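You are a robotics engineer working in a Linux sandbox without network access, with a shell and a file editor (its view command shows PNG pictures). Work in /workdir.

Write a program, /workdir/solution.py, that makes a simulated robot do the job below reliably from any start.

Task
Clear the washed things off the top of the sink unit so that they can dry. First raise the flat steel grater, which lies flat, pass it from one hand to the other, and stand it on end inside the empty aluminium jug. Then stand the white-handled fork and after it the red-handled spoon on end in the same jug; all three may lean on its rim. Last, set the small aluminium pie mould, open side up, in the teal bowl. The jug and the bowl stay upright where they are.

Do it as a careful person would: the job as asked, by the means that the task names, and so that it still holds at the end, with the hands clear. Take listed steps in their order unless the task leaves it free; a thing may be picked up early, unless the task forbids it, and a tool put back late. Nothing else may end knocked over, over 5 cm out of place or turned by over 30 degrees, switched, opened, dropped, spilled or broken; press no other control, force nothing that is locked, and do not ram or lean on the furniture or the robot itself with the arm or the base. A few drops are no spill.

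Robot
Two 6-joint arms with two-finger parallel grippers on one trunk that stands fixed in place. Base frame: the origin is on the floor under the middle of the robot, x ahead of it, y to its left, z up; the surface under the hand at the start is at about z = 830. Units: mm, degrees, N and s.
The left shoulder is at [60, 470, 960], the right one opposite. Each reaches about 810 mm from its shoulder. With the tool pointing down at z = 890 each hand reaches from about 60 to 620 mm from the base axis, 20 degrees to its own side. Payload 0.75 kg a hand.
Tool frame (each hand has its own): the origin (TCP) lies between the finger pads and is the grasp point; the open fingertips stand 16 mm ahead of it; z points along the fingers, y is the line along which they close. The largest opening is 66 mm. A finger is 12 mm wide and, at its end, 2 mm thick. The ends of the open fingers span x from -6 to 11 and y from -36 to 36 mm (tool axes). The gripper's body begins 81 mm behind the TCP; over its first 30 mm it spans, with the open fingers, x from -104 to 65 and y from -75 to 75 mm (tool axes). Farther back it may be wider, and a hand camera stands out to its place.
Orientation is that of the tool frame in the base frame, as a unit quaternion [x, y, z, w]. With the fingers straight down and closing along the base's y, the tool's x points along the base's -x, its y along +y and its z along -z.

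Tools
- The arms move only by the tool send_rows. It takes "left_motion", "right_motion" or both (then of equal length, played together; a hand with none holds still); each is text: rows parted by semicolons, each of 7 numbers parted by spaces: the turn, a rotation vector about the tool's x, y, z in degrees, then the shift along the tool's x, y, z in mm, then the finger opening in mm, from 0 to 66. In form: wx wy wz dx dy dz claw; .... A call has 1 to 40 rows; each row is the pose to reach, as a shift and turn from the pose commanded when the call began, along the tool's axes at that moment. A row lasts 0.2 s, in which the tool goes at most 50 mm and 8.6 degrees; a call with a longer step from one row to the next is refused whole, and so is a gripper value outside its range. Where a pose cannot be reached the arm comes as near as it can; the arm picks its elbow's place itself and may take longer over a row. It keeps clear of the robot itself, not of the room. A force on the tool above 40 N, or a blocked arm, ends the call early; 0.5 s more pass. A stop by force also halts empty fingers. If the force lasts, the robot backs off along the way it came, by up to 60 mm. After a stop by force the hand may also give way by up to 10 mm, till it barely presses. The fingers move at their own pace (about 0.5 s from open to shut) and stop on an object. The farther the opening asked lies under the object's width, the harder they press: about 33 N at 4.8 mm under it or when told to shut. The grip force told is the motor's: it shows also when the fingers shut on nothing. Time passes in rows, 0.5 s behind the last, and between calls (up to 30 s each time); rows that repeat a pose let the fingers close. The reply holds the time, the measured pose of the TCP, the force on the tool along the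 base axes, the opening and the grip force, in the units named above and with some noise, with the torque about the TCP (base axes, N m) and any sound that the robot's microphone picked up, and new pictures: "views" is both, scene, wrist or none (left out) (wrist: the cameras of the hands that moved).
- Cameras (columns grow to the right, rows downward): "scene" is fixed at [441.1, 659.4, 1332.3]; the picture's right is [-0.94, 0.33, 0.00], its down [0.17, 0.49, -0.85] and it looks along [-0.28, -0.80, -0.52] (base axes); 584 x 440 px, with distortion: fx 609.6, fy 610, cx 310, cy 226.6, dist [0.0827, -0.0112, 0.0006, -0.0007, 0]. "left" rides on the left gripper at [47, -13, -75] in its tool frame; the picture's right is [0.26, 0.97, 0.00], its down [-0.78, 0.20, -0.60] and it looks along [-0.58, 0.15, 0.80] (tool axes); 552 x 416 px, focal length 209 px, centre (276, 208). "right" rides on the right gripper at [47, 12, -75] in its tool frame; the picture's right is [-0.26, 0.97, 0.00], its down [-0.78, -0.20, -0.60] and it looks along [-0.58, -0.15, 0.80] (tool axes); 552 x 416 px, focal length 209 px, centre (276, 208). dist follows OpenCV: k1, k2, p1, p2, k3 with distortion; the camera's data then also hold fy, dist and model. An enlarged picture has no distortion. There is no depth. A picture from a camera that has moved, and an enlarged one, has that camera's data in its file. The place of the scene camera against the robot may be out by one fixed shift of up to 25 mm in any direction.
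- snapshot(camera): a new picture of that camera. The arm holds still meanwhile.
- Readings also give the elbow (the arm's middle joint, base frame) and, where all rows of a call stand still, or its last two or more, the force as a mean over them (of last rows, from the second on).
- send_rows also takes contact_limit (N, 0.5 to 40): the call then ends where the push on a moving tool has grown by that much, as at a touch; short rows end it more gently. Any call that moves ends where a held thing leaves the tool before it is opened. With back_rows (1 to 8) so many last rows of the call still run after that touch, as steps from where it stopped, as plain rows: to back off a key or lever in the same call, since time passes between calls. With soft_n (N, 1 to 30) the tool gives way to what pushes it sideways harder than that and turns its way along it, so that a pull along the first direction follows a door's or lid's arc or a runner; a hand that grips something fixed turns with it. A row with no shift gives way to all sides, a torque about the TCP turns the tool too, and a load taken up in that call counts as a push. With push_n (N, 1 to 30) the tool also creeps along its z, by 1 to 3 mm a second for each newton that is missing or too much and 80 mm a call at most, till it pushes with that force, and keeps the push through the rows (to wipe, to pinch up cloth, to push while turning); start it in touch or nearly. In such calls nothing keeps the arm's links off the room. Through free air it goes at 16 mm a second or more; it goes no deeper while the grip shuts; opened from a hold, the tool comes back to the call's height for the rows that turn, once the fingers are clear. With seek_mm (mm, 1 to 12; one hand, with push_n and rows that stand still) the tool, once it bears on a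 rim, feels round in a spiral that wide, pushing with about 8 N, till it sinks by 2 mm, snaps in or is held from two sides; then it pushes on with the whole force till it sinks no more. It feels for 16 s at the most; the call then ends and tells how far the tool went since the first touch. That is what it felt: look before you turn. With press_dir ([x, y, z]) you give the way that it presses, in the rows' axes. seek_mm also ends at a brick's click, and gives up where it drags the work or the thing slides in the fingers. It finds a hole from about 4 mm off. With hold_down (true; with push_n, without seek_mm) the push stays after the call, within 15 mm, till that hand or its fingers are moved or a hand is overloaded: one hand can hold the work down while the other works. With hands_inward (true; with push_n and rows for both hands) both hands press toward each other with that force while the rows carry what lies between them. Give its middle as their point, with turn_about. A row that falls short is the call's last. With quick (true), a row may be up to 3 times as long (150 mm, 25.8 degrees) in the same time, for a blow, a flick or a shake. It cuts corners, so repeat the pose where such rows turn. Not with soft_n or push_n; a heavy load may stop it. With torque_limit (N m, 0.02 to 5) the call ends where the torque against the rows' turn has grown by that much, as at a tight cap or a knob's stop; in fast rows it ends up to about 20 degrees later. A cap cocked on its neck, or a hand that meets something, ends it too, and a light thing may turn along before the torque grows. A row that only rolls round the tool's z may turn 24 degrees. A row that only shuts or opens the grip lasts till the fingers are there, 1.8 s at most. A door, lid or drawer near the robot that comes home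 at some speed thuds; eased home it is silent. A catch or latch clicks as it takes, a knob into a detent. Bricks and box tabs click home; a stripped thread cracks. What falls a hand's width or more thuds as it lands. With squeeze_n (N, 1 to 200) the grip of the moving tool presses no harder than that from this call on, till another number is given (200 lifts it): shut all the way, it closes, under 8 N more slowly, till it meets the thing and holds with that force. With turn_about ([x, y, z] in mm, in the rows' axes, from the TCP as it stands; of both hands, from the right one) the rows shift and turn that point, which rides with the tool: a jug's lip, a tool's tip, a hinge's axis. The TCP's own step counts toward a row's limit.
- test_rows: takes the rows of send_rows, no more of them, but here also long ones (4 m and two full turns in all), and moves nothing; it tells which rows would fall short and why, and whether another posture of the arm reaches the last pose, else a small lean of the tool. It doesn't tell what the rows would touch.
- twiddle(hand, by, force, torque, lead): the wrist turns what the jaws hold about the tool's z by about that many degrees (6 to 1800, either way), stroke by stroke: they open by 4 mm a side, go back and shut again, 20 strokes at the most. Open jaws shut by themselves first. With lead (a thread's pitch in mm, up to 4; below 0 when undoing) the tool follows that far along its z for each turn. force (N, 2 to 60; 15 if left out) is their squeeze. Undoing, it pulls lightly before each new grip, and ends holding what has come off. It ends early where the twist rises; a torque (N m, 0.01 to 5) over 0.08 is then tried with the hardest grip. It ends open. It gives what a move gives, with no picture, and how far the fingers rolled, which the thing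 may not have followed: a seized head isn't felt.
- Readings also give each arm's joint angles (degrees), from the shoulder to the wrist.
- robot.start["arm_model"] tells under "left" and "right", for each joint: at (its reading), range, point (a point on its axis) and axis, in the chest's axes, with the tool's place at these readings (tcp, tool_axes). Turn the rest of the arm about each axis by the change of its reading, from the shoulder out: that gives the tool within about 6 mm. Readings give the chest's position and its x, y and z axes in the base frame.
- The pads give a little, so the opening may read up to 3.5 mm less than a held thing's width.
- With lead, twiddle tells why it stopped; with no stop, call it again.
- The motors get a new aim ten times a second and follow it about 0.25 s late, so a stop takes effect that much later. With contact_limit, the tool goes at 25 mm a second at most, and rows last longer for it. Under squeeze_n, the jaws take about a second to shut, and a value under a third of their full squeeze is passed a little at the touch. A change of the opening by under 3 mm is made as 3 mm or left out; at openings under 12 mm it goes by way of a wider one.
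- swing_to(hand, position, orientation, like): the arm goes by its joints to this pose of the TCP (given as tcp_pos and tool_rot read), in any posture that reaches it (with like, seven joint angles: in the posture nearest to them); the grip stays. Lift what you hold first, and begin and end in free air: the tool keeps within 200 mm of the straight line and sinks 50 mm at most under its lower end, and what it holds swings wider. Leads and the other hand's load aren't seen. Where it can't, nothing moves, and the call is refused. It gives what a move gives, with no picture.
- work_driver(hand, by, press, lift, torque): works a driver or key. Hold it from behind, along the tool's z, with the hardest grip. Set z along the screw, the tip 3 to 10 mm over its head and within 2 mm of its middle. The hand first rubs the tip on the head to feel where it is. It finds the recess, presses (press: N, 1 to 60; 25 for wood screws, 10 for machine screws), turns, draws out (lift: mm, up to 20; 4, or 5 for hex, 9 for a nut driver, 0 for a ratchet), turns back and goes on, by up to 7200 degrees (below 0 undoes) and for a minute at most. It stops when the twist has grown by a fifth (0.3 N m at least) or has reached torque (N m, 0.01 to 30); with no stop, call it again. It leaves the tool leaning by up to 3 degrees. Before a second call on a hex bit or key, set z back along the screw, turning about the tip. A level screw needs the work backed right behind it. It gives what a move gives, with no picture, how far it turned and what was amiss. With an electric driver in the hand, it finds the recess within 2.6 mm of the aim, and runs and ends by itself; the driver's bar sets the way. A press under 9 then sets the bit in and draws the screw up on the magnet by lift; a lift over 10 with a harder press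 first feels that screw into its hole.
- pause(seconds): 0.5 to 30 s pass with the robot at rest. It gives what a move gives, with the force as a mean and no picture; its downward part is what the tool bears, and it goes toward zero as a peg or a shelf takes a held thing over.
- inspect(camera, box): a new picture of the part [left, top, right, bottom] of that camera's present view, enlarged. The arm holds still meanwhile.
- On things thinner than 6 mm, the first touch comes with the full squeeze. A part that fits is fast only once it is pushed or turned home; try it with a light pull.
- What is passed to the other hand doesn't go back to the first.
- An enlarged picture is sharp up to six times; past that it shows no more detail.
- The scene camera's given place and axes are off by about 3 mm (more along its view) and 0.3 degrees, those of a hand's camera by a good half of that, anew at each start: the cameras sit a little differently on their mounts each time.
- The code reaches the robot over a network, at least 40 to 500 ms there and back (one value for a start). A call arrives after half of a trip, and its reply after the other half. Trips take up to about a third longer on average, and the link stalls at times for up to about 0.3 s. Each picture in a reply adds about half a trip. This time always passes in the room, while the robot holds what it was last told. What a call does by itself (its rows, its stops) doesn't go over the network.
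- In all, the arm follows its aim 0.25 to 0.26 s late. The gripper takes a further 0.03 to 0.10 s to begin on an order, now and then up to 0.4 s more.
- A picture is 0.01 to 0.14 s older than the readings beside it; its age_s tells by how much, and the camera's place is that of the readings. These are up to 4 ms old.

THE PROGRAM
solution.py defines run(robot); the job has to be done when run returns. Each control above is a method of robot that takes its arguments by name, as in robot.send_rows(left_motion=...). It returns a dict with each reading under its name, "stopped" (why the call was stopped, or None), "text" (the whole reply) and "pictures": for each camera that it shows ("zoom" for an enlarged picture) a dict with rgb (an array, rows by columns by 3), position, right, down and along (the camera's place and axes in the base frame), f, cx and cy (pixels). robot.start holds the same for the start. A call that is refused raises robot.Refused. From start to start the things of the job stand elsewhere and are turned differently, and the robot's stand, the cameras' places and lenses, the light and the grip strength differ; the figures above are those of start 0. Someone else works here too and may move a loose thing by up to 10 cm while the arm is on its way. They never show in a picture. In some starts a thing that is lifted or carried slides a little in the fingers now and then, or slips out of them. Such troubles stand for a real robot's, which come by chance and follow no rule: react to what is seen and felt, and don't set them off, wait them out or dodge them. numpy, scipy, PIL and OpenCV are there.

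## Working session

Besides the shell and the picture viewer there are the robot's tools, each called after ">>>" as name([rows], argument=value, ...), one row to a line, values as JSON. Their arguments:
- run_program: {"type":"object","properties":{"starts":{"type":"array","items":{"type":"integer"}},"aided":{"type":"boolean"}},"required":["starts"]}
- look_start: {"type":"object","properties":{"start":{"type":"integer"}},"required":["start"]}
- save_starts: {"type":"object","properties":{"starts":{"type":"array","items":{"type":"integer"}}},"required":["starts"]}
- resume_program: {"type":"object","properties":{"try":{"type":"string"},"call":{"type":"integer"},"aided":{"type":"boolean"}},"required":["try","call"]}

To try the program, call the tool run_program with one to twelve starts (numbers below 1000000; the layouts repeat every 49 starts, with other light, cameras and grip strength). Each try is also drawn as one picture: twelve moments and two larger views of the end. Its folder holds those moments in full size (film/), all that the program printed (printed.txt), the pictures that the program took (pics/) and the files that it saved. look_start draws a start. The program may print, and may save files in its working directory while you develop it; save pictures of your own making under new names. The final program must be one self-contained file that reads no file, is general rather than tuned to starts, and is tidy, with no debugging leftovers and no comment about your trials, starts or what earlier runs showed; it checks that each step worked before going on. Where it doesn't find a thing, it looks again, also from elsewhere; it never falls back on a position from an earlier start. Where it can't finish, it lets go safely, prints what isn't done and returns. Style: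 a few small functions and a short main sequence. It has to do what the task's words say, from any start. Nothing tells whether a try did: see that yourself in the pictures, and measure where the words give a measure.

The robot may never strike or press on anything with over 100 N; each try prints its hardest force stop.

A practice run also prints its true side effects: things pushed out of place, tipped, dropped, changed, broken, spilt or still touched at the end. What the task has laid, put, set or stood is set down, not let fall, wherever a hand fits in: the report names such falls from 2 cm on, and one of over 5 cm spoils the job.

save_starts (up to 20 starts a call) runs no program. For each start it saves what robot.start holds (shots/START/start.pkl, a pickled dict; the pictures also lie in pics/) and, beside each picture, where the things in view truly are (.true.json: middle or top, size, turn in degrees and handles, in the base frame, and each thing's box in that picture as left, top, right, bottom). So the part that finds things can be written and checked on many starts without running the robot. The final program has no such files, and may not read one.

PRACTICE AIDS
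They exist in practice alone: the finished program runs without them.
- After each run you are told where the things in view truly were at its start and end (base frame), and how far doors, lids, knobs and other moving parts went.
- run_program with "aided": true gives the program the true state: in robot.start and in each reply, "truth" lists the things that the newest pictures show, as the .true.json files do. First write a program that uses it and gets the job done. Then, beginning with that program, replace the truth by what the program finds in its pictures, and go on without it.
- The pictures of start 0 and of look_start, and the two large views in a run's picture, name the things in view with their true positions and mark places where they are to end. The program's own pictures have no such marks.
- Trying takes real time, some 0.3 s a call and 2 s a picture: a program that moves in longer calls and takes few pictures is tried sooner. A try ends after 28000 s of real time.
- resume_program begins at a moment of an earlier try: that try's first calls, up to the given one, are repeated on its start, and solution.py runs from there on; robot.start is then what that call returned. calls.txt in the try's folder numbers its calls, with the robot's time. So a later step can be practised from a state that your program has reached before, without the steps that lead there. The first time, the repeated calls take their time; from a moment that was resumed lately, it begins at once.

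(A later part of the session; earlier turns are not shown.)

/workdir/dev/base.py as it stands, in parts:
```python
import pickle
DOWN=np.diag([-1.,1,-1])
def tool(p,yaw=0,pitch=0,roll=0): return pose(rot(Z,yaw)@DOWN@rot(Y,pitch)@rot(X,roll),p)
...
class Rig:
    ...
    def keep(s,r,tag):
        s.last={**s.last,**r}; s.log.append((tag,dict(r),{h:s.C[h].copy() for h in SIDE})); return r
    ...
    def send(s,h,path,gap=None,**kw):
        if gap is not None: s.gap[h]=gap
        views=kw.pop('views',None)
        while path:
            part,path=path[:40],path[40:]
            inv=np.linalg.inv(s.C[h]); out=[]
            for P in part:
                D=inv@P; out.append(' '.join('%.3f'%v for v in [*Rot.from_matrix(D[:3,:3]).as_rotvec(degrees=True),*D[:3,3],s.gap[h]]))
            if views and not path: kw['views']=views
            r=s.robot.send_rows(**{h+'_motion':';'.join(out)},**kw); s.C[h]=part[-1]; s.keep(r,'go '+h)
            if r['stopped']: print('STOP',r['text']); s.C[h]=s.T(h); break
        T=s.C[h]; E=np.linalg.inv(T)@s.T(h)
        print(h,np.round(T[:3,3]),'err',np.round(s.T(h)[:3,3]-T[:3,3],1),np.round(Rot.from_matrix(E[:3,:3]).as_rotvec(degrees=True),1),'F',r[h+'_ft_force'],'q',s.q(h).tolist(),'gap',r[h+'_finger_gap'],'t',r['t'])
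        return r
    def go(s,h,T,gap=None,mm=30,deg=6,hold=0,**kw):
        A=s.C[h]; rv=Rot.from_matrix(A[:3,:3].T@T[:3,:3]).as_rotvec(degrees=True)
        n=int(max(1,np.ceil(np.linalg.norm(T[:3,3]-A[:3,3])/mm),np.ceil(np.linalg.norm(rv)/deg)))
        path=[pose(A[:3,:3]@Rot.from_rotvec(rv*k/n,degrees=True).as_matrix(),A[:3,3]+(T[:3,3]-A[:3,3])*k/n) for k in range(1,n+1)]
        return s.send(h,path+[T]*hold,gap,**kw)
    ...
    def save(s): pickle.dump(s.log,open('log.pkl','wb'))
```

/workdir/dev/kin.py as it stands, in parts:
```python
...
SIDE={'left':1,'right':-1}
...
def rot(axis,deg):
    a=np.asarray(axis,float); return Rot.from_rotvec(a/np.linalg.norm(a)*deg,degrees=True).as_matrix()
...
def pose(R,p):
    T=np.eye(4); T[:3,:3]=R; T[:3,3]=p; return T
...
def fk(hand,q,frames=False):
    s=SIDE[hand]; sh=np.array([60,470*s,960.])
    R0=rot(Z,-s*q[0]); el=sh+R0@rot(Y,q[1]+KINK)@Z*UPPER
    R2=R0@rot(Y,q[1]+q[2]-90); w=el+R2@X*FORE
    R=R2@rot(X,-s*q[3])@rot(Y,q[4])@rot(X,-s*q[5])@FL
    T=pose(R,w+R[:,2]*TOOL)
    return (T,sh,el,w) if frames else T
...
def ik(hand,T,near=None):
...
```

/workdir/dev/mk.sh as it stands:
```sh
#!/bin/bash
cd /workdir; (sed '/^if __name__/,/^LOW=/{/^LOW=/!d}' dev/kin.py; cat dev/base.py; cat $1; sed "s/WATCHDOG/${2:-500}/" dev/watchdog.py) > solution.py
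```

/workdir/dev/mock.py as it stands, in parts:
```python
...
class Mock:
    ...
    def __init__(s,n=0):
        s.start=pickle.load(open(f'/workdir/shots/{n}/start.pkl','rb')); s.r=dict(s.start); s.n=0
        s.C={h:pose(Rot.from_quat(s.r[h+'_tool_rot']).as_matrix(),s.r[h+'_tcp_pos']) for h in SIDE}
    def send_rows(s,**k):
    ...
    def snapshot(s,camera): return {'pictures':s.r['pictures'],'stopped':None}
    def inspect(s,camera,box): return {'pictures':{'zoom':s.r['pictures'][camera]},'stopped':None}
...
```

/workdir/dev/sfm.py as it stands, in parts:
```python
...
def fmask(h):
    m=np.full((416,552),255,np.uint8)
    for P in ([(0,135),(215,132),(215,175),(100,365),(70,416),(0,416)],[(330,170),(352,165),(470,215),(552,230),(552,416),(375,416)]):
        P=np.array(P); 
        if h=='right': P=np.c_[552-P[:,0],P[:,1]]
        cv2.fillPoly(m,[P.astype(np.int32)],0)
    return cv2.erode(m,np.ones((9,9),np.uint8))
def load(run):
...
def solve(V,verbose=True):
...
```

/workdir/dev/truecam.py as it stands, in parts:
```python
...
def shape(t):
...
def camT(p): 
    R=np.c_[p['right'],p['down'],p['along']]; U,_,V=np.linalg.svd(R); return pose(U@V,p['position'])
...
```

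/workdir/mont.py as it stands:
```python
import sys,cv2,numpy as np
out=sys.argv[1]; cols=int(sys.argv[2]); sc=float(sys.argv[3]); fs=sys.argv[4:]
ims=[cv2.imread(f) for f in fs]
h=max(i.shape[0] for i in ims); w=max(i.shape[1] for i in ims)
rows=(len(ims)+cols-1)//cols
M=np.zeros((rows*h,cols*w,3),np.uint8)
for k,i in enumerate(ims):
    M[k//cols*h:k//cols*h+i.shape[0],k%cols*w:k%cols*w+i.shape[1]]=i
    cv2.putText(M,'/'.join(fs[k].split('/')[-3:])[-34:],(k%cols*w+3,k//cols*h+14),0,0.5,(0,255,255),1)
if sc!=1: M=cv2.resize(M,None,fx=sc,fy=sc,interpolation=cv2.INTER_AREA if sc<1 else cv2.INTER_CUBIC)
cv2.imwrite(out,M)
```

```bash
cd /workdir
sed -i "s/^        print(h,np.round(T\[:3,3\])/        print(file=LOG,*(h,np.round(T[:3,3])/; s/'t',r\['t'\])$/'t',r['t']))/; s/^import pickle$/import pickle\nLOG=open('log.txt','w',buffering=1)/" dev/base.py
cat > dev/e3.py <<'E'
def px(p,P):
    v=np.asarray(P,float)-p['position']; z=v@p['along']; return np.array([p['cx']+p['f']*(v@p['right'])/z,p['cy']+p['f']*(v@p['down'])/z]),p['f']/z
def run(robot):
    g=Rig(robot); th={t['name']:t for t in robot.start['truth']}
    def zoom(cam,P,mm,tag):
        p=g.last['pictures'][cam] if cam!='scene' else robot.start['pictures']['scene']
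        u,s=px(p,P); w=mm*s; H,W=p['rgb'].shape[:2]
        b=[int(max(0,u[0]-w)),int(max(0,u[1]-w*.75)),int(min(W,u[0]+w)),int(min(H,u[1]+w*.75))]
        if b[2]-b[0]<10 or b[3]-b[1]<10: return
        pics=g.last['pictures']; g.keep(robot.inspect(camera=cam,box=b),tag); g.last['pictures']=pics
    g.go('right',tool([250,-400,1120]))
    g.go('left',tool([330,170,980]),hold=2); zoom('scene',[350,170,1040],130,'side')
    g.go('left',tool([330,170,980],yaw=-90),hold=2); zoom('scene',[330,170,1040],130,'front')
    g.go('left',tool([330,170,980],yaw=-90),gap=10,hold=3); zoom('scene',[330,170,1040],130,'frontshut')
    g.go('left',tool([370,90,1020],pitch=10),gap=66,views='wrist'); zoom('left',th['flat grater']['centre'],110,'grater'); zoom('left',th['fork']['centre'],130,'fork')
    g.go('left',tool([200,400,1100]))
    zoom('scene',th['flat grater']['centre'],90,'graterside'); zoom('scene',th['fork']['centre'],100,'forkside'); zoom('scene',th['aluminium jug']['centre'],100,'jugside')
    g.go('right',tool([300,-200,1020],pitch=5),views='wrist'); zoom('right',th['spoon']['centre'],130,'spoon')
    g.go('right',tool([330,-300,900],yaw=-40,pitch=-25),views='wrist')
    g.save()
E
python3 - <<'E'
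s=open('/workdir/dev/mock.py').read()
s=s.replace("s.r=dict(s.start); s.n=0","s.start['truth']=[t for c in ('scene','left','right') for t in __import__('json').load(open(f'/workdir/shots/{n}/pics/000_{c}.true.json'))['things']]; s.r=dict(s.start); s.n=0")
open('/workdir/dev/mock.py','w').write(s)
E
sed -i "s/g.go('right',tool(\[330,-300,900\],yaw=-40,pitch=-25),views='wrist')/g.go('right',tool([290,-290,960]),views='wrist'); zoom('right',th['pie mould']['centre'],60,'mould')/" dev/e3.py
dev/mk.sh dev/e3.py 300; timeout 100 python3 dev/mock.py 2 | tail
```

```text
mock calls 8
```

>>> run_program(starts=[2], aided=true)

```text
start 2: the program ran to its end; ended at 21 s after 18 calls; force stops 0; side effects: none; picture: runs/008_start2/film.png
truly, at the start (base frame, mm): flat grater middle [418.0, 80.0, 835.0], turned -90.0 degrees; caneco top [319.0, -43.0, 834.0], turned 160.0 degrees; fork middle [340.0, 170.0, 833.0], turned 0.0 degrees; spoon middle [336.0, -170.0, 834.0], turned 0.0 degrees; pie mould middle [296.0, -278.0, 842.0], turned 24.0 degrees; bowl middle [346.0, -475.0, 855.0], turned 120.0 degrees; aluminium jug middle [302.0, -37.0, 888.0], turned 160.0 degrees; palm jar middle [530.0, -350.0, 1150.0], turned -40.0 degrees; pepper jar middle [530.0, -280.0, 1155.0], turned -100.0 degrees; cumin jar middle [530.0, -430.0, 1145.0], turned 20.0 degrees; lid middle [530.0, -335.0, 955.0], turned -100.0 degrees; lid middle [530.0, -445.0, 975.0], turned -40.0 degrees; lid middle [410.0, -260.0, 856.0], turned -90.0 degrees; lid middle [530.0, -220.0, 965.0], turned -160.0 degrees; food tub middle [410.0, -260.0, 844.0], turned -90.0 degrees; kettle switch middle [486.0, -2.0, 868.0], turned to 0.0 degrees (shut 0.0, open 14.0)
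truly, at the end (base frame, mm): flat grater middle [418.0, 80.0, 835.0], turned -90.0 degrees; caneco top [319.0, -43.0, 834.0], turned 160.0 degrees; fork middle [340.0, 170.0, 833.0], turned 0.0 degrees; spoon middle [336.0, -170.0, 834.0], turned 0.0 degrees; pie mould middle [296.0, -278.0, 842.0], turned 24.0 degrees; bowl middle [346.0, -475.0, 855.0], turned 120.0 degrees; lid middle [410.0, -260.0, 856.0], turned -90.0 degrees; food tub middle [410.0, -260.0, 844.0], turned -90.0 degrees; lid middle [530.0, -335.0, 955.0], turned -100.0 degrees; lid middle [530.0, -220.0, 965.0], turned -160.0 degrees; aluminium jug middle [302.0, -37.0, 888.0], turned 160.0 degrees; guava jar middle [530.0, -335.0, 894.0], turned -100.0 degrees; chillies jar middle [530.0, -220.0, 899.0], turned -160.0 degrees; lid middle [530.0, -445.0, 975.0], turned -40.0 degrees; pasta jar middle [530.0, -445.0, 904.0], turned -40.0 degrees; pepper jar middle [530.0, -280.0, 1155.0], turned -100.0 degrees
truly, parts that move: kettle switch turns from 0 (shut) to 14 (open) degrees: 0 at the start, 0 to 0 on the way, 0 at the end; kettle lid turns from 0 (shut) to 82 (open) degrees: -0 at the start, -0 to -0 on the way, -0 at the end
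```

```bash
cd /workdir; P=runs/008_start2/pics; python3 mont.py v/c.png 3 1 $P/*zoom.png; ls $P/*.png | wc -l
```

```text
16
```

View /workdir/v/c.png

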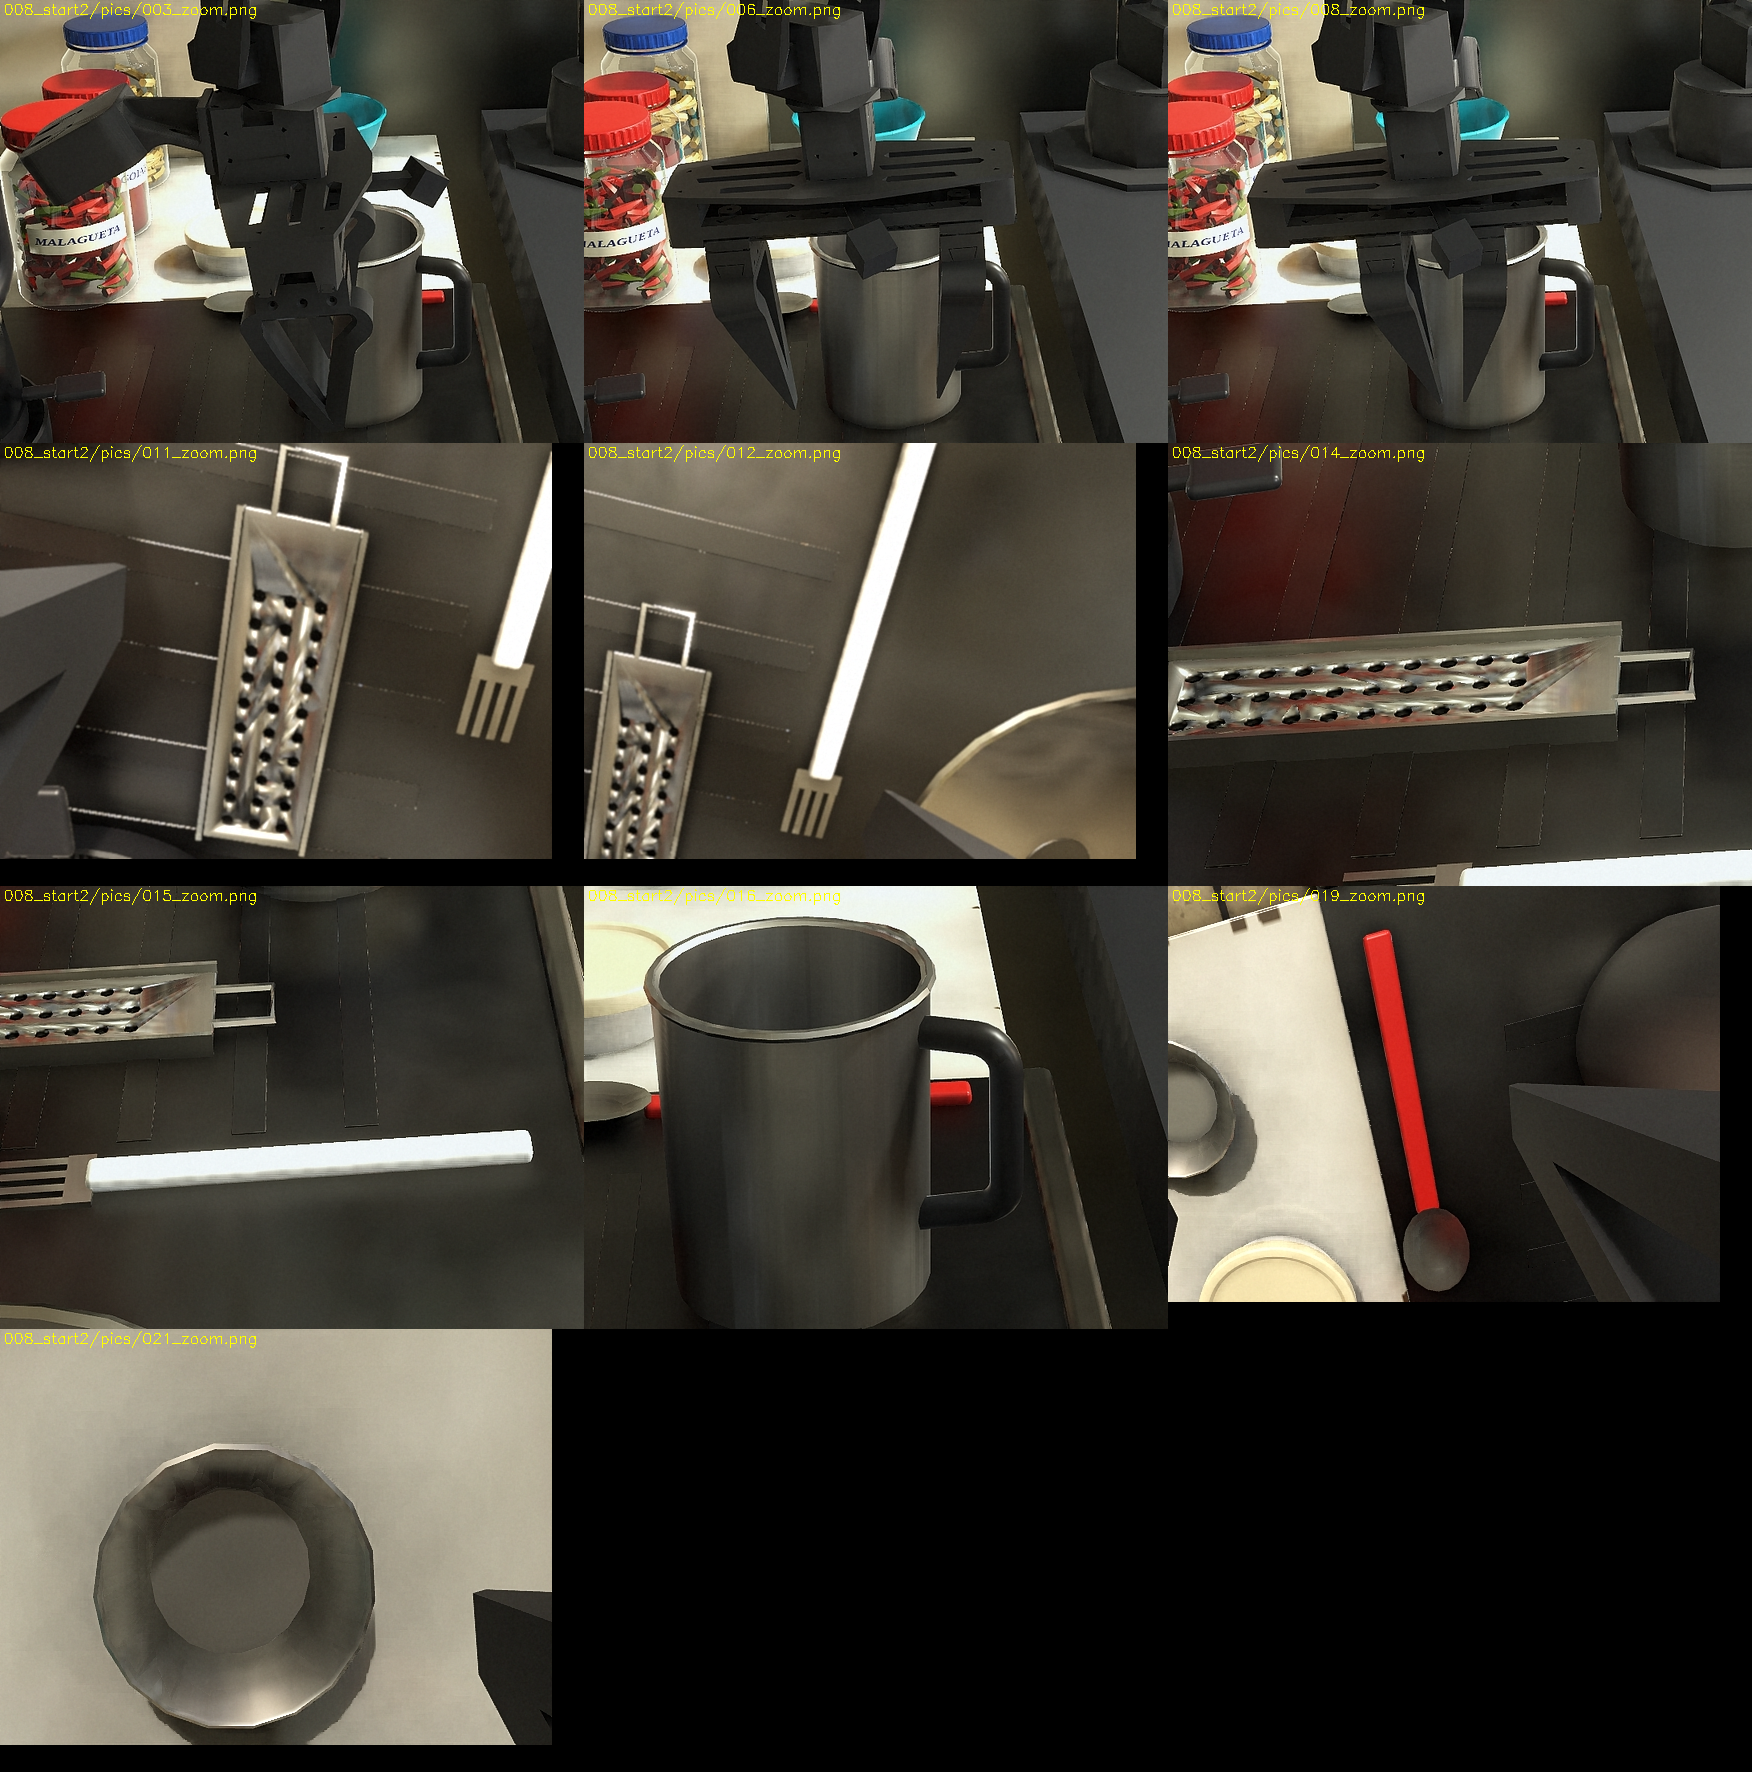

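```bash
cd /workdir
cat > dev/fric.py <<'E'
import sys,pickle,numpy as np
sys.path.insert(0,'/workdir/dev')
from kin import *
np.set_printoptions(suppress=True,linewidth=150)
for run in ['007_start0','007_start2','007_start6']:
    L=pickle.load(open(f'runs/{run}/log.pkl','rb'))
    for h in SIDE:
        E=[];S=[];Q=[];prev=None
        for tag,r,C in L:
            if tag=='start' or tag=='go '+h:
                q=np.array(r[h+'_joint angles'])[[0,1,3,4,5,6]]; qc=ik(h,C[h],q)[0]
                if prev is not None: E.append(qc-q); S.append(np.sign(qc-prev)*(np.abs(qc-prev)>3)); Q.append(q)
                prev=qc
        E,S=np.array(E),np.array(S)
        band=[];bias=[];sd=[]
        for j in range(6):
            m=S[:,j]!=0; A=np.c_[S[m,j],np.ones(m.sum())]; x=np.linalg.lstsq(A,E[m,j],rcond=None)[0]; band.append(x[0]); bias.append(x[1]); sd.append(np.std(E[m,j]-A@x))
        print(run,h,'band',np.round(band,2),'bias',np.round(bias,2),'sd',np.round(sd,2))
E
python3 dev/fric.py
cat > dev/meas.py <<'E'
import sys,pickle,numpy as np,cv2
sys.path.insert(0,'/workdir/dev')
from kin import *
from truecam import camT
L=pickle.load(open('runs/008_start2/log.pkl','rb')); Zs={t:r['pictures']['zoom'] for t,r,C in L if 'zoom' in r.get('pictures',{})}
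def hit(p,uv,z):
    d=camT(p)[:3,:3]@np.r_[(np.array(uv)-[p['cx'],p['cy']])/p['f'],1]; return (p['position']+d*(z-p['position'][2])/d[2]).round(1)
p=Zs['graterside']
for n,uv,z in [('far flange top end',(1621-1168,622-443),840),('near flange top end',(1617-1168,716-443),840),('loop far',(1693-1168,650-443),836),('loop near',(1695-1168,697-443),836),('hole1',(1520-1168,659-443),836),('hole',(1518-1168,682-443),836),('hole',(1515-1168,705-443),836),('hole10',(1193-1168,678-443),836)]: print(n,hit(p,uv,z))
p=Zs['forkside']
for n,uv,z in [('end far top',(529,1131-886),837),('end near bot',(531,1161-886),830),('neck far top',(90,1160-886),837),('neck near bot',(90,1191-886),830)]: print(n,hit(p,uv,z))
p=Zs['jugside']
for n,uv,z in [('rim l',(646-584,983-886),943),('rim r',(935-584,974-886),943),('rim in l',(659-584,983-886),943),('rim in r',(923-584,974-886),943)]: print(n,hit(p,uv,z))
for uv in [(960-584,1018-886),(1021-584,1075-886),(1021-584,1185-886),(960-584,1226-886)]:
    d=camT(p)[:3,:3]@np.r_[(np.array(uv)-[p['cx'],p['cy']])/p['f'],1]; n=np.array([np.sin(np.radians(160)),-np.cos(np.radians(160)),0]); t=((np.array([319,-43,0])-p['position'])@n)/(d@n); P=p['position']+t*d; print('handle r,z',np.linalg.norm(P[:2]-[319,-43]).round(1),P[2].round(1))
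E
python3 dev/meas.py
```

```text
007_start0 left band [0.   0.74 0.19 0.23 0.14 0.15] bias [ 0.17 -0.66  1.23 -0.01 -1.32  0.  ] sd [0.2  0.41 0.51 0.23 0.3  0.41]
007_start0 right band [0.13 0.69 0.38 0.21 0.21 0.19] bias [-0.12 -0.59  0.38  0.14 -0.65 -0.08] sd [0.18 0.35 0.45 0.23 0.24 0.33]
007_start2 left band [0.01 0.77 0.18 0.17 0.15 0.25] bias [ 0.21 -0.6   0.93 -0.07 -0.93  0.26] sd [0.18 0.37 0.51 0.2  0.29 0.3 ]
007_start2 right band [0.2  0.72 0.42 0.21 0.28 0.24] bias [-0.17 -0.67  0.28  0.19 -0.3  -0.13] sd [0.22 0.42 0.47 0.18 0.26 0.36]
007_start6 left band [0.07 0.71 0.11 0.27 0.02 0.21] bias [ 0.12 -0.71  1.35  0.13 -1.3   0.04] sd [0.19 0.4  0.56 0.29 0.34 0.49]
007_start6 right band [0.13 0.63 0.29 0.11 0.16 0.14] bias [-0.17 -0.69  0.61  0.06 -0.7  -0.16] sd [0.21 0.35 0.53 0.19 0.27 0.36]
far flange top end [368.7  67.1 840. ]
near flange top end [368.  114.4 840. ]
loop far [346.7  78.4 836. ]
loop near [345.8 102.1 836. ]
hole1 [399.   77.7 836. ]
hole [398.7  89.3 836. ]
hole [398.7 100.6 836. ]
hole10 [496.1  77.4 836. ]
end far top [258.9 173.9 837. ]
end near bot [258.9 180.9 830. ]
neck far top [406.4 173.6 837. ]
neck near bot [406.4 180.7 830. ]
rim l [375.2 -27.7 943. ]
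rim r [281.3 -25.2 943. ]
rim in l [371.  -27.3 943. ]
rim in r [285.2 -25.6 943. ]
handle r,z 48.6 926.1
handle r,z 69.4 907.5
handle r,z 69.2 865.5
handle r,z 47.3 846.2
```

```bash
cd /workdir && cat > dev/layouts.py <<'E'
import json,numpy as np
def layout(s):
    th={}
    for c in ['scene','left','right']:
        for t in json.load(open(f'/workdir/shots/{s}/pics/000_{c}.true.json'))['things']: th.setdefault(t['name'],t)
    return from_truth(th)
def from_truth(th):
    L={}
    for k,n in dict(grater='flat grater',fork='fork',spoon='spoon',mould='pie mould',bowl='bowl',jug='aluminium jug').items():
        if n in th: L[k]=np.array([*th[n]['centre'][:2],th[n]['yaw']],float)
    if 'grater' in L: L['grater'][2]+=90
    if 'jug' in L: a=np.radians(L['jug'][2]); L['jug'][:2]-=18*np.array([np.cos(a),np.sin(a)])
    return L
E
cat > dev/design.py <<'E'
import sys,numpy as np,cv2,pickle
sys.path.insert(0,'/workdir/dev')
from kin import *
from layouts import layout
from sfm import fmask
np.set_printoptions(suppress=True,linewidth=150)
DOWN=np.diag([-1.,1,-1]); rng=np.random.default_rng(0)
def se3(x): return pose(Rot.from_rotvec(x[:3],degrees=True).as_matrix(),x[3:6])
def cam(h):
    s=SIDE[h]; R=np.c_[[.26*s,.97,0],[-.78,.2*s,-.6],[-.58,.15*s,.8]]; U,_,V=np.linalg.svd(R); return pose(U@V,[47,-13*s,-75])
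t=np.radians(np.arange(0,360,45))
PTS=dict(jug=np.c_[45*np.cos(t),45*np.sin(t),0*t+943],fork=np.array([[-92,0,834],[-20,0,834],[55,0,834],[92,0,834]]),spoon=np.array([[-86,0,834],[-20,0,834],[36,0,834],[86,0,834]]),grater=np.array([[x,y,836] for x in(-80,-30,70) for y in(-12,12)]),mould=np.c_[29*np.cos(t[::2]),29*np.sin(t[::2]),[853]*4],bowl=np.c_[60*np.cos(t[::2]),60*np.sin(t[::2]),[880]*4])
NAMES=list(PTS); SD=dict(jug=.6,fork=.6,spoon=.6,grater=.5,mould=1.2,bowl=3)
Ls=[layout(s) for s in (0,1,11,13,15,17,19,30,35)]
MASK={h:fmask(h) for h in SIDE}
HAND=np.array([[0,0,16],[-104,20,-100],[-104,-20,-100],[-70,0,-85],[65,0,-75],[25,76,-80],[25,-76,-80],[-25,76,-80],[-25,-76,-80],[0,0,-200.]])
def jac(h,q):
    T=fk(h,q); J=[]
    for e in np.eye(6):
        D=np.linalg.inv(T)@fk(h,q+.01*e); J.append(np.r_[Rot.from_matrix(D[:3,:3]).as_rotvec(degrees=True),D[:3,3]]/.01)
    return np.array(J).T
def info(h,q,L):
    T=fk(h,q); K=T@cam(h); off=0 if h=='left' else 12; Jq=jac(h,q); rows=[]; jit=[]; sd=[]; seen={}
    pr=lambda K,P:(lambda c:np.c_[209*c[:,:2]/c[:,2:]+[276,208],c[:,2]])((P-K[:3,3])@K[:3,:3])
    Kt=[T@se3(.01*e)@cam(h) for e in np.eye(6)]; Kc=[K@se3(.01*e) for e in np.eye(6)]
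    for k,n in enumerate(NAMES):
        if n not in L: continue
        W=lambda p:PTS[n]@rot(Z,p[2]).T+[*p[:2],0]
        P=W(L[n]); u=pr(K,P); ok=(u[:,2]>50)&(u[:,0]>5)&(u[:,0]<547)&(u[:,1]>5)&(u[:,1]<411); d=P-K[:3,3]; ok&=(-d[:,2]/np.linalg.norm(d,axis=1)>.62)&(np.linalg.norm(d,axis=1)<470)
        ok[ok]=MASK[h][u[ok,1].astype(int),u[ok,0].astype(int)]>0
        if n!='jug' and 'jug' in L:
            for z in (860,900,945): ok&=np.linalg.norm((P+(K[:3,3]-P)*((z-P[:,2:])/(K[2,3]-P[:,2:])))[:,:2]-L['jug'][:2],axis=1)>47
        if ok.mean()<.74: continue
        seen[n]=ok.mean(); P=P[ok]; u=u[ok,:2]; J=np.zeros((2*len(P),42))
        Jt=np.array([(pr(A,P)[:,:2]-u).ravel()/.01 for A in Kt]).T
        J[:,off:off+6]=Jt@Jq; J[:,off+6:off+12]=np.array([(pr(A,P)[:,:2]-u).ravel()/.01 for A in Kc]).T
        J[:,24+3*k:27+3*k]=np.array([(pr(K,W(L[n]+.01*e)[ok])[:,:2]-u).ravel()/.01 for e in np.eye(3)]).T
        rows.append(J); jit.append(Jt*[.2,.2,.2,1,1,1]); sd+=[SD[n]*1.3]*len(J)
    if not rows: return np.zeros((42,42)),seen
    J=np.vstack(rows); G=np.vstack(jit); return J.T@np.linalg.solve(np.diag(np.square(sd))+G@G.T,J),seen
cands=[]
for h in SIDE:
    s=SIDE[h]; n=0
    for _ in range(40000):
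        if n>=260: break
        p=[rng.uniform(170,420),rng.uniform(-120,300) if s>0 else rng.uniform(-470,60),rng.uniform(1010,1160)]
        a=rng.uniform(0,360); T=pose(rot([np.cos(np.radians(a)),np.sin(np.radians(a)),0],rng.uniform(0,55))@rot(Z,rng.uniform(-180,180))@DOWN,p)
        qs=[q for q in ik(h,T) if 25<q[4]<116 and q[2]>28 and abs(q[3])<90 and abs(q[5])<150 and q[1]>-60]
        P=HAND@T[:3,:3].T+p
        if not qs or P[:,2].min()<1000 or P[:,0].max()>450 or P[:,1].min()<-490: continue
        if len(info(h,qs[0],Ls[0])[1])<3: continue
        I=[info(h,qs[0],L) for L in Ls]; cands.append((h,qs[0],np.array([i for i,_ in I]),[s_ for _,s_ in I])); n+=1
    print(h,n)
def task(h,T,d,k):
    q=ik(h,T,np.array([50,20,70,0,60,0]))[0]; J=jac(h,q); A=np.zeros((6,42)); off=0 if h=='left' else 12
    dt=T[:3,:3].T@np.array(d,float); A[:3,off:off+6]=T[:3,:3]@(J[3:]+np.cross(np.radians(J[:3].T),dt).T); A[3:,off:off+6]=J[:3]*3
    if k is not None: A[0,24+3*k]=A[1,25+3*k]=-1
    return A
def tl(p,yaw,pitch): return pose(rot(Z,yaw)@DOWN@rot(Y,pitch),p)
TA=[task('left',tl([370,-50,1000],-60,-55),[0,0,-150],0),task('right',tl([370,-50,1000],55,-55),[0,0,-150],0),task('left',tl([430,80,847],180,0),[0,0,0],3),task('left',tl([400,170,847],0,25),[0,0,0],1),task('left',tl([300,170,847],180,25),[0,0,0],1),task('right',tl([280,-170,847],180,25),[0,0,0],2),task('right',tl([400,-170,847],0,25),[0,0,0],2),task('right',tl([290,-280,860],0,0),[0,0,0],4),task('left',tl([330,100,1000],-70,-75),[0,0,70],None)-task('right',tl([330,100,1070],80,-45),[0,0,0],None)]
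P0=np.diag(1/np.array(([1,1,1,2.5,2.5,2.5]+[.2]*3+[1.5]*3)*2+[300]*18)**2)
def cost(sel,show=False):
    C=np.linalg.inv(P0+sum(cands[i][2] for i in sel)); e=np.array([np.einsum('ij,njk,ik->n',A,C,A).clip(0,400) for A in TA])
    cov=np.array([[sum(cands[i][3][l].get(n,0)==1 for i in sel if cands[i][0]==h) if n in Ls[l] else 3 for n,h in [('jug','left'),('jug','right'),('fork','left'),('grater','left'),('spoon','right'),('mould','right'),('bowl','right')]] for l in range(len(Ls))])
    if show: print(np.sqrt(e.mean(1)).round(1),cov.min(0),cov.mean(0).round(1))
    return e.mean()+(np.maximum(0,[3,3,3,2,3,2,2]-cov)**2).sum(1).mean()*1.5
idx={h:[i for i,c in enumerate(cands) if c[0]==h] for h in SIDE}
for N in (4,5,6):
    sel=[*rng.choice(idx['left'],N),*rng.choice(idx['right'],N)]
    for sweep in range(3):
        for k in range(2*N): sel[k]=min((i for i in idx[cands[sel[k]][0]] if i not in sel[:k]+sel[k+1:]),key=lambda i:cost(sel[:k]+[i]+sel[k+1:]))
    print(N,cost(sel,True))
    for i in sorted(sel,key=lambda i:(cands[i][0],cands[i][1][5])): print(cands[i][0],cands[i][1].round().astype(int).tolist(),fk(cands[i][0],cands[i][1])[:3,3].round(),list(cands[i][3][0]))
E
export OMP_NUM_THREADS=1; time timeout 400 python3 dev/design.py
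```

```text
left 260
right 260
[2.5 2.8 2.4 2.6 2.5 2.4 2.5 2.4 3.9] [1 1 2 2 1 2 1] [2.6 2.7 2.8 2.7 2.7 3.2 1.3]
4 12.586767224651911
left [81, 20, 64, -44, 100, -123] [ 259.   58. 1105.] ['jug', 'fork', 'spoon', 'grater']
left [62, 23, 49, -16, 109, -36] [ 322.   96. 1111.] ['jug', 'fork', 'grater']
left [38, 5, 97, 57, 60, 67] [ 332.   74. 1073.] ['jug', 'spoon', 'grater']
left [50, 22, 56, 20, 72, 138] [ 367.   -2. 1116.] ['jug', 'fork', 'spoon', 'grater']
right [83, -2, 106, -52, 73, -123] [ 256. -126. 1060.] ['jug', 'spoon', 'grater', 'mould']
right [38, -2, 76, 6, 114, -14] [ 290. -264. 1148.] ['jug', 'spoon', 'mould']
right [53, 22, 55, 24, 95, 112] [ 290.  -35. 1103.] ['fork', 'spoon', 'mould']
right [26, -19, 107, 25, 61, 115] [ 353. -246. 1121.] ['jug', 'mould', 'bowl']
[2.2 2.3 2.3 2.5 2.4 2.1 2.2 2.1 3.5] [2 2 2 3 2 1 1] [2.9 3.1 2.9 3.2 2.9 2.8 1.8]
5 7.816661468362502
left [81, 20, 64, -44, 100, -123] [ 259.   58. 1105.] ['jug', 'fork', 'spoon', 'grater']
left [63, 19, 58, -25, 99, -65] [ 343.  102. 1109.] ['jug', 'fork', 'grater']
left [66, 31, 31, 5, 96, 65] [ 270.  -34. 1138.] ['jug', 'fork', 'spoon', 'mould']
left [46, 26, 48, 40, 84, 112] [ 335.   -5. 1147.] ['jug', 'fork', 'spoon', 'grater']
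left [60, 23, 77, 2, 28, 140] [ 371.  -74. 1037.] ['jug', 'grater', 'mould']
right [83, -2, 106, -52, 73, -123] [ 256. -126. 1060.] ['jug', 'spoon', 'grater', 'mould']
right [50, 12, 67, -40, 108, -71] [ 398. -253. 1144.] ['jug', 'spoon', 'bowl']
right [53, 22, 55, 24, 95, 112] [ 290.  -35. 1103.] ['fork', 'spoon', 'mould']
right [26, -19, 107, 25, 61, 115] [ 353. -246. 1121.] ['jug', 'mould', 'bowl']
right [33, -6, 109, 45, 39, 127] [ 389. -147. 1080.] ['jug', 'spoon', 'mould']
[2.1 2.1 2.1 2.3 2.1 2.  2.  2.1 3.2] [3 2 2 4 2 2 2] [3.1 3.4 3.7 4.9 3.6 3.8 2. ]
6 5.537776707920746
left [80, -14, 114, -54, 55, -137] [ 255.  122. 1095.] ['jug', 'fork', 'grater']
left [81, 20, 64, -44, 100, -123] [ 259.   58. 1105.] ['jug', 'fork', 'spoon', 'grater']
left [78, 37, 39, -43, 92, -63] [ 309.  -38. 1094.] ['jug', 'spoon', 'grater', 'mould']
left [46, 26, 48, 40, 84, 112] [ 335.   -5. 1147.] ['jug', 'fork', 'spoon', 'grater']
left [48, 9, 73, 20, 65, 112] [ 354.   48. 1136.] ['jug', 'spoon', 'grater']
left [58, 30, 36, -4, 81, 149] [ 382.  -18. 1144.] ['jug', 'fork', 'spoon', 'grater']
right [83, -2, 106, -52, 73, -123] [ 256. -126. 1060.] ['jug', 'spoon', 'grater', 'mould']
right [66, 33, 45, -34, 116, -31] [ 338.  -98. 1073.] ['jug', 'fork', 'spoon', 'grater']
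right [53, 22, 55, 24, 95, 112] [ 290.  -35. 1103.] ['fork', 'spoon', 'mould']
right [26, -19, 107, 25, 61, 115] [ 353. -246. 1121.] ['jug', 'mould', 'bowl']
right [33, -6, 109, 45, 39, 127] [ 389. -147. 1080.] ['jug', 'spoon', 'mould']
right [44, -38, 125, 0, 40, 144] [ 292. -245. 1130.] ['jug', 'mould', 'bowl']
real	3m14.423s
user	3m12.186s
sys	0m1.904s
```

```bash
mkdir -p /workdir/src && cd /workdir
cat > src/p1_kin.py <<'E'
"""Stands the grater, the fork and the spoon in the jug and sets the pie mould in the bowl.

The hand cameras first survey the top. As the things' shapes are known, the same pictures tell
how far each joint's reading is off, so all later poses are true ones. Units: mm and degrees.
"""
import itertools

import cv2
import numpy as np
from scipy.optimize import least_squares
from scipy.spatial.transform import Rotation

# ---------------------------------------------------------------- geometry and kinematics

X, Y, Z = np.eye(3)
TOP = 830.0                                   # height of the sink unit's top
SIDE = {'left': 1, 'right': -1}
UPPER_ARM, FOREARM, HAND, KINK = 305.9, 300.0, 199.8, 11.3
JOINT_LOW = np.array([-20, -70, 22, -160, 14, -168])    # joint ranges, less a safe margin
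JOINT_HIGH = np.array([110, 64, 160, 160, 119, 168])
DOWN = np.diag([-1.0, 1, -1, 1])              # the tool pointing down, closing along y


class Trouble(Exception):
    """A step could not be done as planned."""


def shift(x=0.0, y=0.0, z=0.0):
    return np.array([[1, 0, 0, x], [0, 1, 0, y], [0, 0, 1, z], [0, 0, 0, 1.0]])


def turn(axis, degrees):
    """A turn about axis 0, 1 or 2 (x, y or z)."""
    c, s = np.cos(np.radians(degrees)), np.sin(np.radians(degrees))
    i, j = (axis + 1) % 3, (axis + 2) % 3
    T = np.eye(4)
    T[i, i], T[i, j], T[j, i], T[j, j] = c, -s, s, c
    return T


def pose_of(twist):
    """The pose given by a rotation vector and a shift."""
    T = shift(*twist[3:])
    T[:3, :3] = Rotation.from_rotvec(twist[:3], degrees=True).as_matrix()
    return T


def twist_of(T):
    return np.r_[Rotation.from_matrix(T[:3, :3]).as_rotvec(degrees=True), T[:3, 3]]


def apply(T, points):
    return np.asarray(points) @ T[:3, :3].T + T[:3, 3]


inv, norm = np.linalg.inv, np.linalg.norm


def forearm_pose(hand, q):
    """The frame at the wrist's centre whose x runs along the forearm."""
    s = SIDE[hand]
    return (shift(60, 470 * s, 960) @ turn(2, -s * q[0]) @ turn(1, q[1] + KINK) @ shift(z=UPPER_ARM)
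            @ turn(1, q[2] - 90 - KINK) @ shift(x=FOREARM))


def tool_pose(hand, q):
    s = SIDE[hand]
    return (forearm_pose(hand, q) @ turn(0, -s * q[3]) @ turn(1, q[4]) @ turn(0, -s * q[5])
            @ turn(1, 90) @ shift(z=HAND))


def joints_for(hand, T):
    """The joint angles that put the tool at T, or None where that is out of easy reach."""
    s = SIDE[hand]
    v = T[:3, 3] - HAND * T[:3, 2] - [60, 470 * s, 960]
    d = norm(v)
    if not 100 < d < UPPER_ARM + FOREARM - 1:
        return None
    heading, rise = np.degrees([np.arctan2(v[1], v[0]), np.arcsin(v[2] / d)])
    lift, droop = np.degrees(np.arccos([(UPPER_ARM**2 + d * d - FOREARM**2) / (2 * UPPER_ARM * d),
                                        (FOREARM**2 + d * d - UPPER_ARM**2) / (2 * FOREARM * d)]))
    shoulder = 90 - rise - lift - KINK
    M = turn(1, rise - droop) @ turn(2, -heading) @ T @ turn(1, -90)
    roll, pitch, spin = np.degrees([np.arctan2(M[1, 0], -M[2, 0]), np.arccos(np.clip(M[0, 0], -1, 1)),
                                    np.arctan2(M[0, 1], M[0, 2])])
    return np.array([-s * heading, shoulder, droop - rise + 90 - shoulder, -s * roll, pitch, -s * spin])


def joint_margin(q):
    """How many degrees the joints stay inside their ranges."""
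    return -99.0 if q is None else min((q - JOINT_LOW).min(), (JOINT_HIGH - q).min())
E
cat > src/p3_arm.py <<'E'


# ---------------------------------------------------------------- one arm

STICK = np.array([0.13, 0.70, 0.33, 0.2, 0.2, 0.2])     # degrees by which friction holds a joint back
OPEN = 66


class Arm:
    """Moves one arm in true joint angles and makes up for the friction in its joints."""

    def __init__(self, robot, name):
        self.robot, self.name = robot, name
        self.errors = np.zeros(12)      # of the six joint readings and of the camera's mount
        self.lag = np.zeros(6)          # by how much the motors' aim leads the joints
        self.opening = OPEN
        self.load = None                # points of what the hand holds, in tool axes
        self.read(robot.start)

    def read(self, reply):
        self.readings = np.delete(reply[self.name + '_joint angles'], 2)
        self.gap = reply[self.name + '_finger_gap']

    @property
    def q(self):
        return self.readings + self.errors[:6]

    @property
    def pose(self):
        return tool_pose(self.name, self.q)

    def follow(self, path, **options):
        """Runs through a list of joint angles; raises Trouble where the robot stops the move."""
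        for first in range(0, len(path), 40):
            last, rows = self.q, []
            origin = inv(tool_pose(self.name, self.readings + self.lag))
            for q in path[first:first + 40]:
                self.lag = np.where(abs(q - last) > 0.04, STICK * np.sign(q - last), self.lag)
                twist = twist_of(origin @ tool_pose(self.name, q - self.errors[:6] + self.lag))
                rows.append(' '.join(f'{v:.2f}' for v in (*twist, self.opening)))
                last = q
            reply = self.robot.send_rows(**{self.name + '_motion': ';'.join(rows)}, **options)
            self.read(reply)
            if reply['stopped']:
                raise Trouble(f'the {self.name} arm was stopped: {reply["stopped"]}')

    def sweep(self, joints_at, pace):
        """Eases along the way joints_at(0 to 1); pace 1 is the fastest."""
        poses = [tool_pose(self.name, joints_at(t)) for t in np.linspace(0, 1, 13)]
        steps = np.array([twist_of(inv(a) @ b) for a, b in zip(poses, poses[1:])])
        rows = 12 * max(norm(steps[:, :3], axis=1).max() / 5.6, norm(steps[:, 3:], axis=1).max() / 32)
        t = np.linspace(0, 1, int(1.25 * rows / pace) + 3)
        way = np.cumsum(np.minimum(1, 5 * np.minimum(t, 1 - t)))[1:]
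        self.follow([joints_at(t) for t in way / way[-1]])

    def swing(self, goal, pace=1.0):
        """Turns all joints evenly to the goal angles."""
        start = self.q
        self.sweep(lambda t: start + t * (goal - start), pace)

    def slide(self, goal, pace=0.4):
        """Moves the tool in a straight line to the goal pose."""
        start = self.pose
        twist = twist_of(inv(start) @ goal)
        if any(joint_margin(joints_for(self.name, start @ pose_of(t * twist))) < -7 for t in np.linspace(0.2, 1, 9)):
            raise Trouble(f'the {self.name} arm cannot move straight there')
        self.sweep(lambda t: joints_for(self.name, start @ pose_of(t * twist)), pace)

    def settle(self, goal, within=1.2):
        """Corrects what the soft joints have left between the tool and the goal pose."""
        for _ in range(3):
            if norm(self.pose[:3, 3] - goal[:3, 3]) < within:
                return
            self.follow([(self.q + joints_for(self.name, goal)) / 2] + [joints_for(self.name, goal)] * 2)

    def grip(self, opening, squeeze=200):
        """Sets the fingers and returns the gap at which they have stopped."""
        self.opening = opening
        self.follow([self.q] * 5, squeeze_n=squeeze)
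        return self.gap
E
cat > dev/rec.py <<'E'


import pickle as _pickle, signal as _signal, time as _time
class _Rec:
    def __init__(s, robot):
        s._r = robot; s.start = robot.start; s.Refused = robot.Refused; s.f = open('log.pkl', 'wb'); s.n = 0
        _pickle.dump(('start', {}, dict(robot.start)), s.f)
    def __getattr__(s, k):
        def call(**a):
            r = getattr(s._r, k)(**a); s.n += 1; _LOG.n = s.n
            _pickle.dump((k, a, dict(r)), s.f); s.f.flush(); return r
        return call
class _LOG:
    f = None; n = 0
def note(*a):
    if _LOG.f is None: _LOG.f = open('log.txt', 'w', buffering=1)
    print('[%d %.0fs]' % (_LOG.n, _time.process_time()), *[np.round(v, 1).tolist() if isinstance(v, (np.ndarray, np.floating, float)) else v for v in a], file=_LOG.f)
_run = run
def run(robot):
    def _late(*a):
        raise SystemExit('watchdog')
    _signal.signal(_signal.SIGALRM, _late)
    _signal.alarm(WATCHDOG)
    return _run(_Rec(robot))
E
cat > dev/e4.py <<'E'

PARK = np.array([20., -25, 105, 0, 100, 20])
SURVEY = {'left': [(81, 20, 64, -44, 100, -123), (63, 19, 58, -25, 99, -65), (66, 31, 31, 5, 96, 65), (46, 26, 48, 40, 84, 112), (58, 30, 36, -4, 81, 149)],
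          'right': [(83, -2, 106, -52, 73, -123), (50, 12, 67, -40, 108, -71), (53, 22, 55, 24, 95, 112), (33, -6, 109, 45, 39, 127), (26, -19, 107, 25, 61, 115)]}
def run(robot):
    arms = {h: Arm(robot, h) for h in SIDE}
    for a in arms.values(): a.slide(shift(*np.minimum(a.pose[:2, 3], [300, 450]), 1070) @ DOWN); a.swing(PARK)
    for h, a in arms.items():
        for q in SURVEY[h]:
            q = np.array(q, float); a.swing(q); T = tool_pose(h, q); e = a.pose[:3, 3] - T[:3, 3]; n = _LOG.n
            a.settle(T); note(h, e, _LOG.n - n, a.pose[:3, 3] - T[:3, 3], a.q - q)
            robot.snapshot(camera=h)
        a.swing(PARK)
E
cat > dev/exp.sh <<'E'
#!/bin/bash
cd /workdir; (cat src/p1_kin.py src/p3_arm.py $1; sed "s/WATCHDOG/${2:-600}/" dev/rec.py) > solution.py
E
chmod +x dev/exp.sh; dev/exp.sh dev/e4.py 700; timeout 100 python3 dev/mock.py 5 | tail; cat /tmp/mock/log.txt | head -3
cat > /tmp/chk.py <<'E'
import runpy,numpy as np,os
os.chdir('/tmp/mock'); S=runpy.run_path('/workdir/solution.py')
H=np.array([[0,0,16],[-104,20,-100],[-104,-20,-100],[-70,0,-85],[65,0,-75],[25,76,-80],[25,-76,-80],[-25,76,-80],[-25,-76,-80],[0,0,-200.]])
for h,qs in S['SURVEY'].items():
    qs=[S['PARK'],*map(np.array,qs),S['PARK']]
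    for a,b in zip(qs,qs[1:]):
        P=np.vstack([S['apply'](S['tool_pose'](h,a+t*(b-a)),H) for t in np.linspace(0,1,30)]); print(h,P.min(0).round(),P.max(0).round())
E
python3 /tmp/chk.py
```

```text
mock calls 40
[6 3s] left [0.0, 0.0, 0.0] 0 [0.0, 0.0, 0.0] [0.0, 0.0, 0.0, 0.0, 0.0, 0.0]
[11 3s] left [0.1, 3.0, 9.9] 3 [0.7, -2.4, -11.2] [0.2, 1.4, 0.1, -0.4, 0.3, -0.4]
[16 3s] left [-0.6, -1.3, 0.4] 3 [0.8, 1.7, -0.6] [0.0, 0.0, 0.0, -0.4, 0.4, -0.4]
left [ 118.  -35. 1093.] [ 391.  470. 1313.]
left [ 118.  -35. 1093.] [ 382.  153. 1292.]
left [ 196.  -76. 1096.] [ 382.  153. 1327.]
left [ 196.  -76. 1122.] [ 437.  135. 1327.]
left [ 277.  -45. 1118.] [ 437.  135. 1312.]
left [ 205.  -45. 1093.] [ 454.  470. 1345.]
right [ 101. -470. 1051.] [ 381.  -52. 1309.]
right [ 101. -266. 1051.] [ 445.  -50. 1298.]
right [ 232. -266. 1074.] [ 445.    0. 1298.]
right [ 232. -296. 1053.] [ 442.    0. 1283.]
right [ 256. -389. 1053.] [ 442. -138. 1274.]
right [ 205. -470. 1088.] [ 401. -234. 1309.]
```

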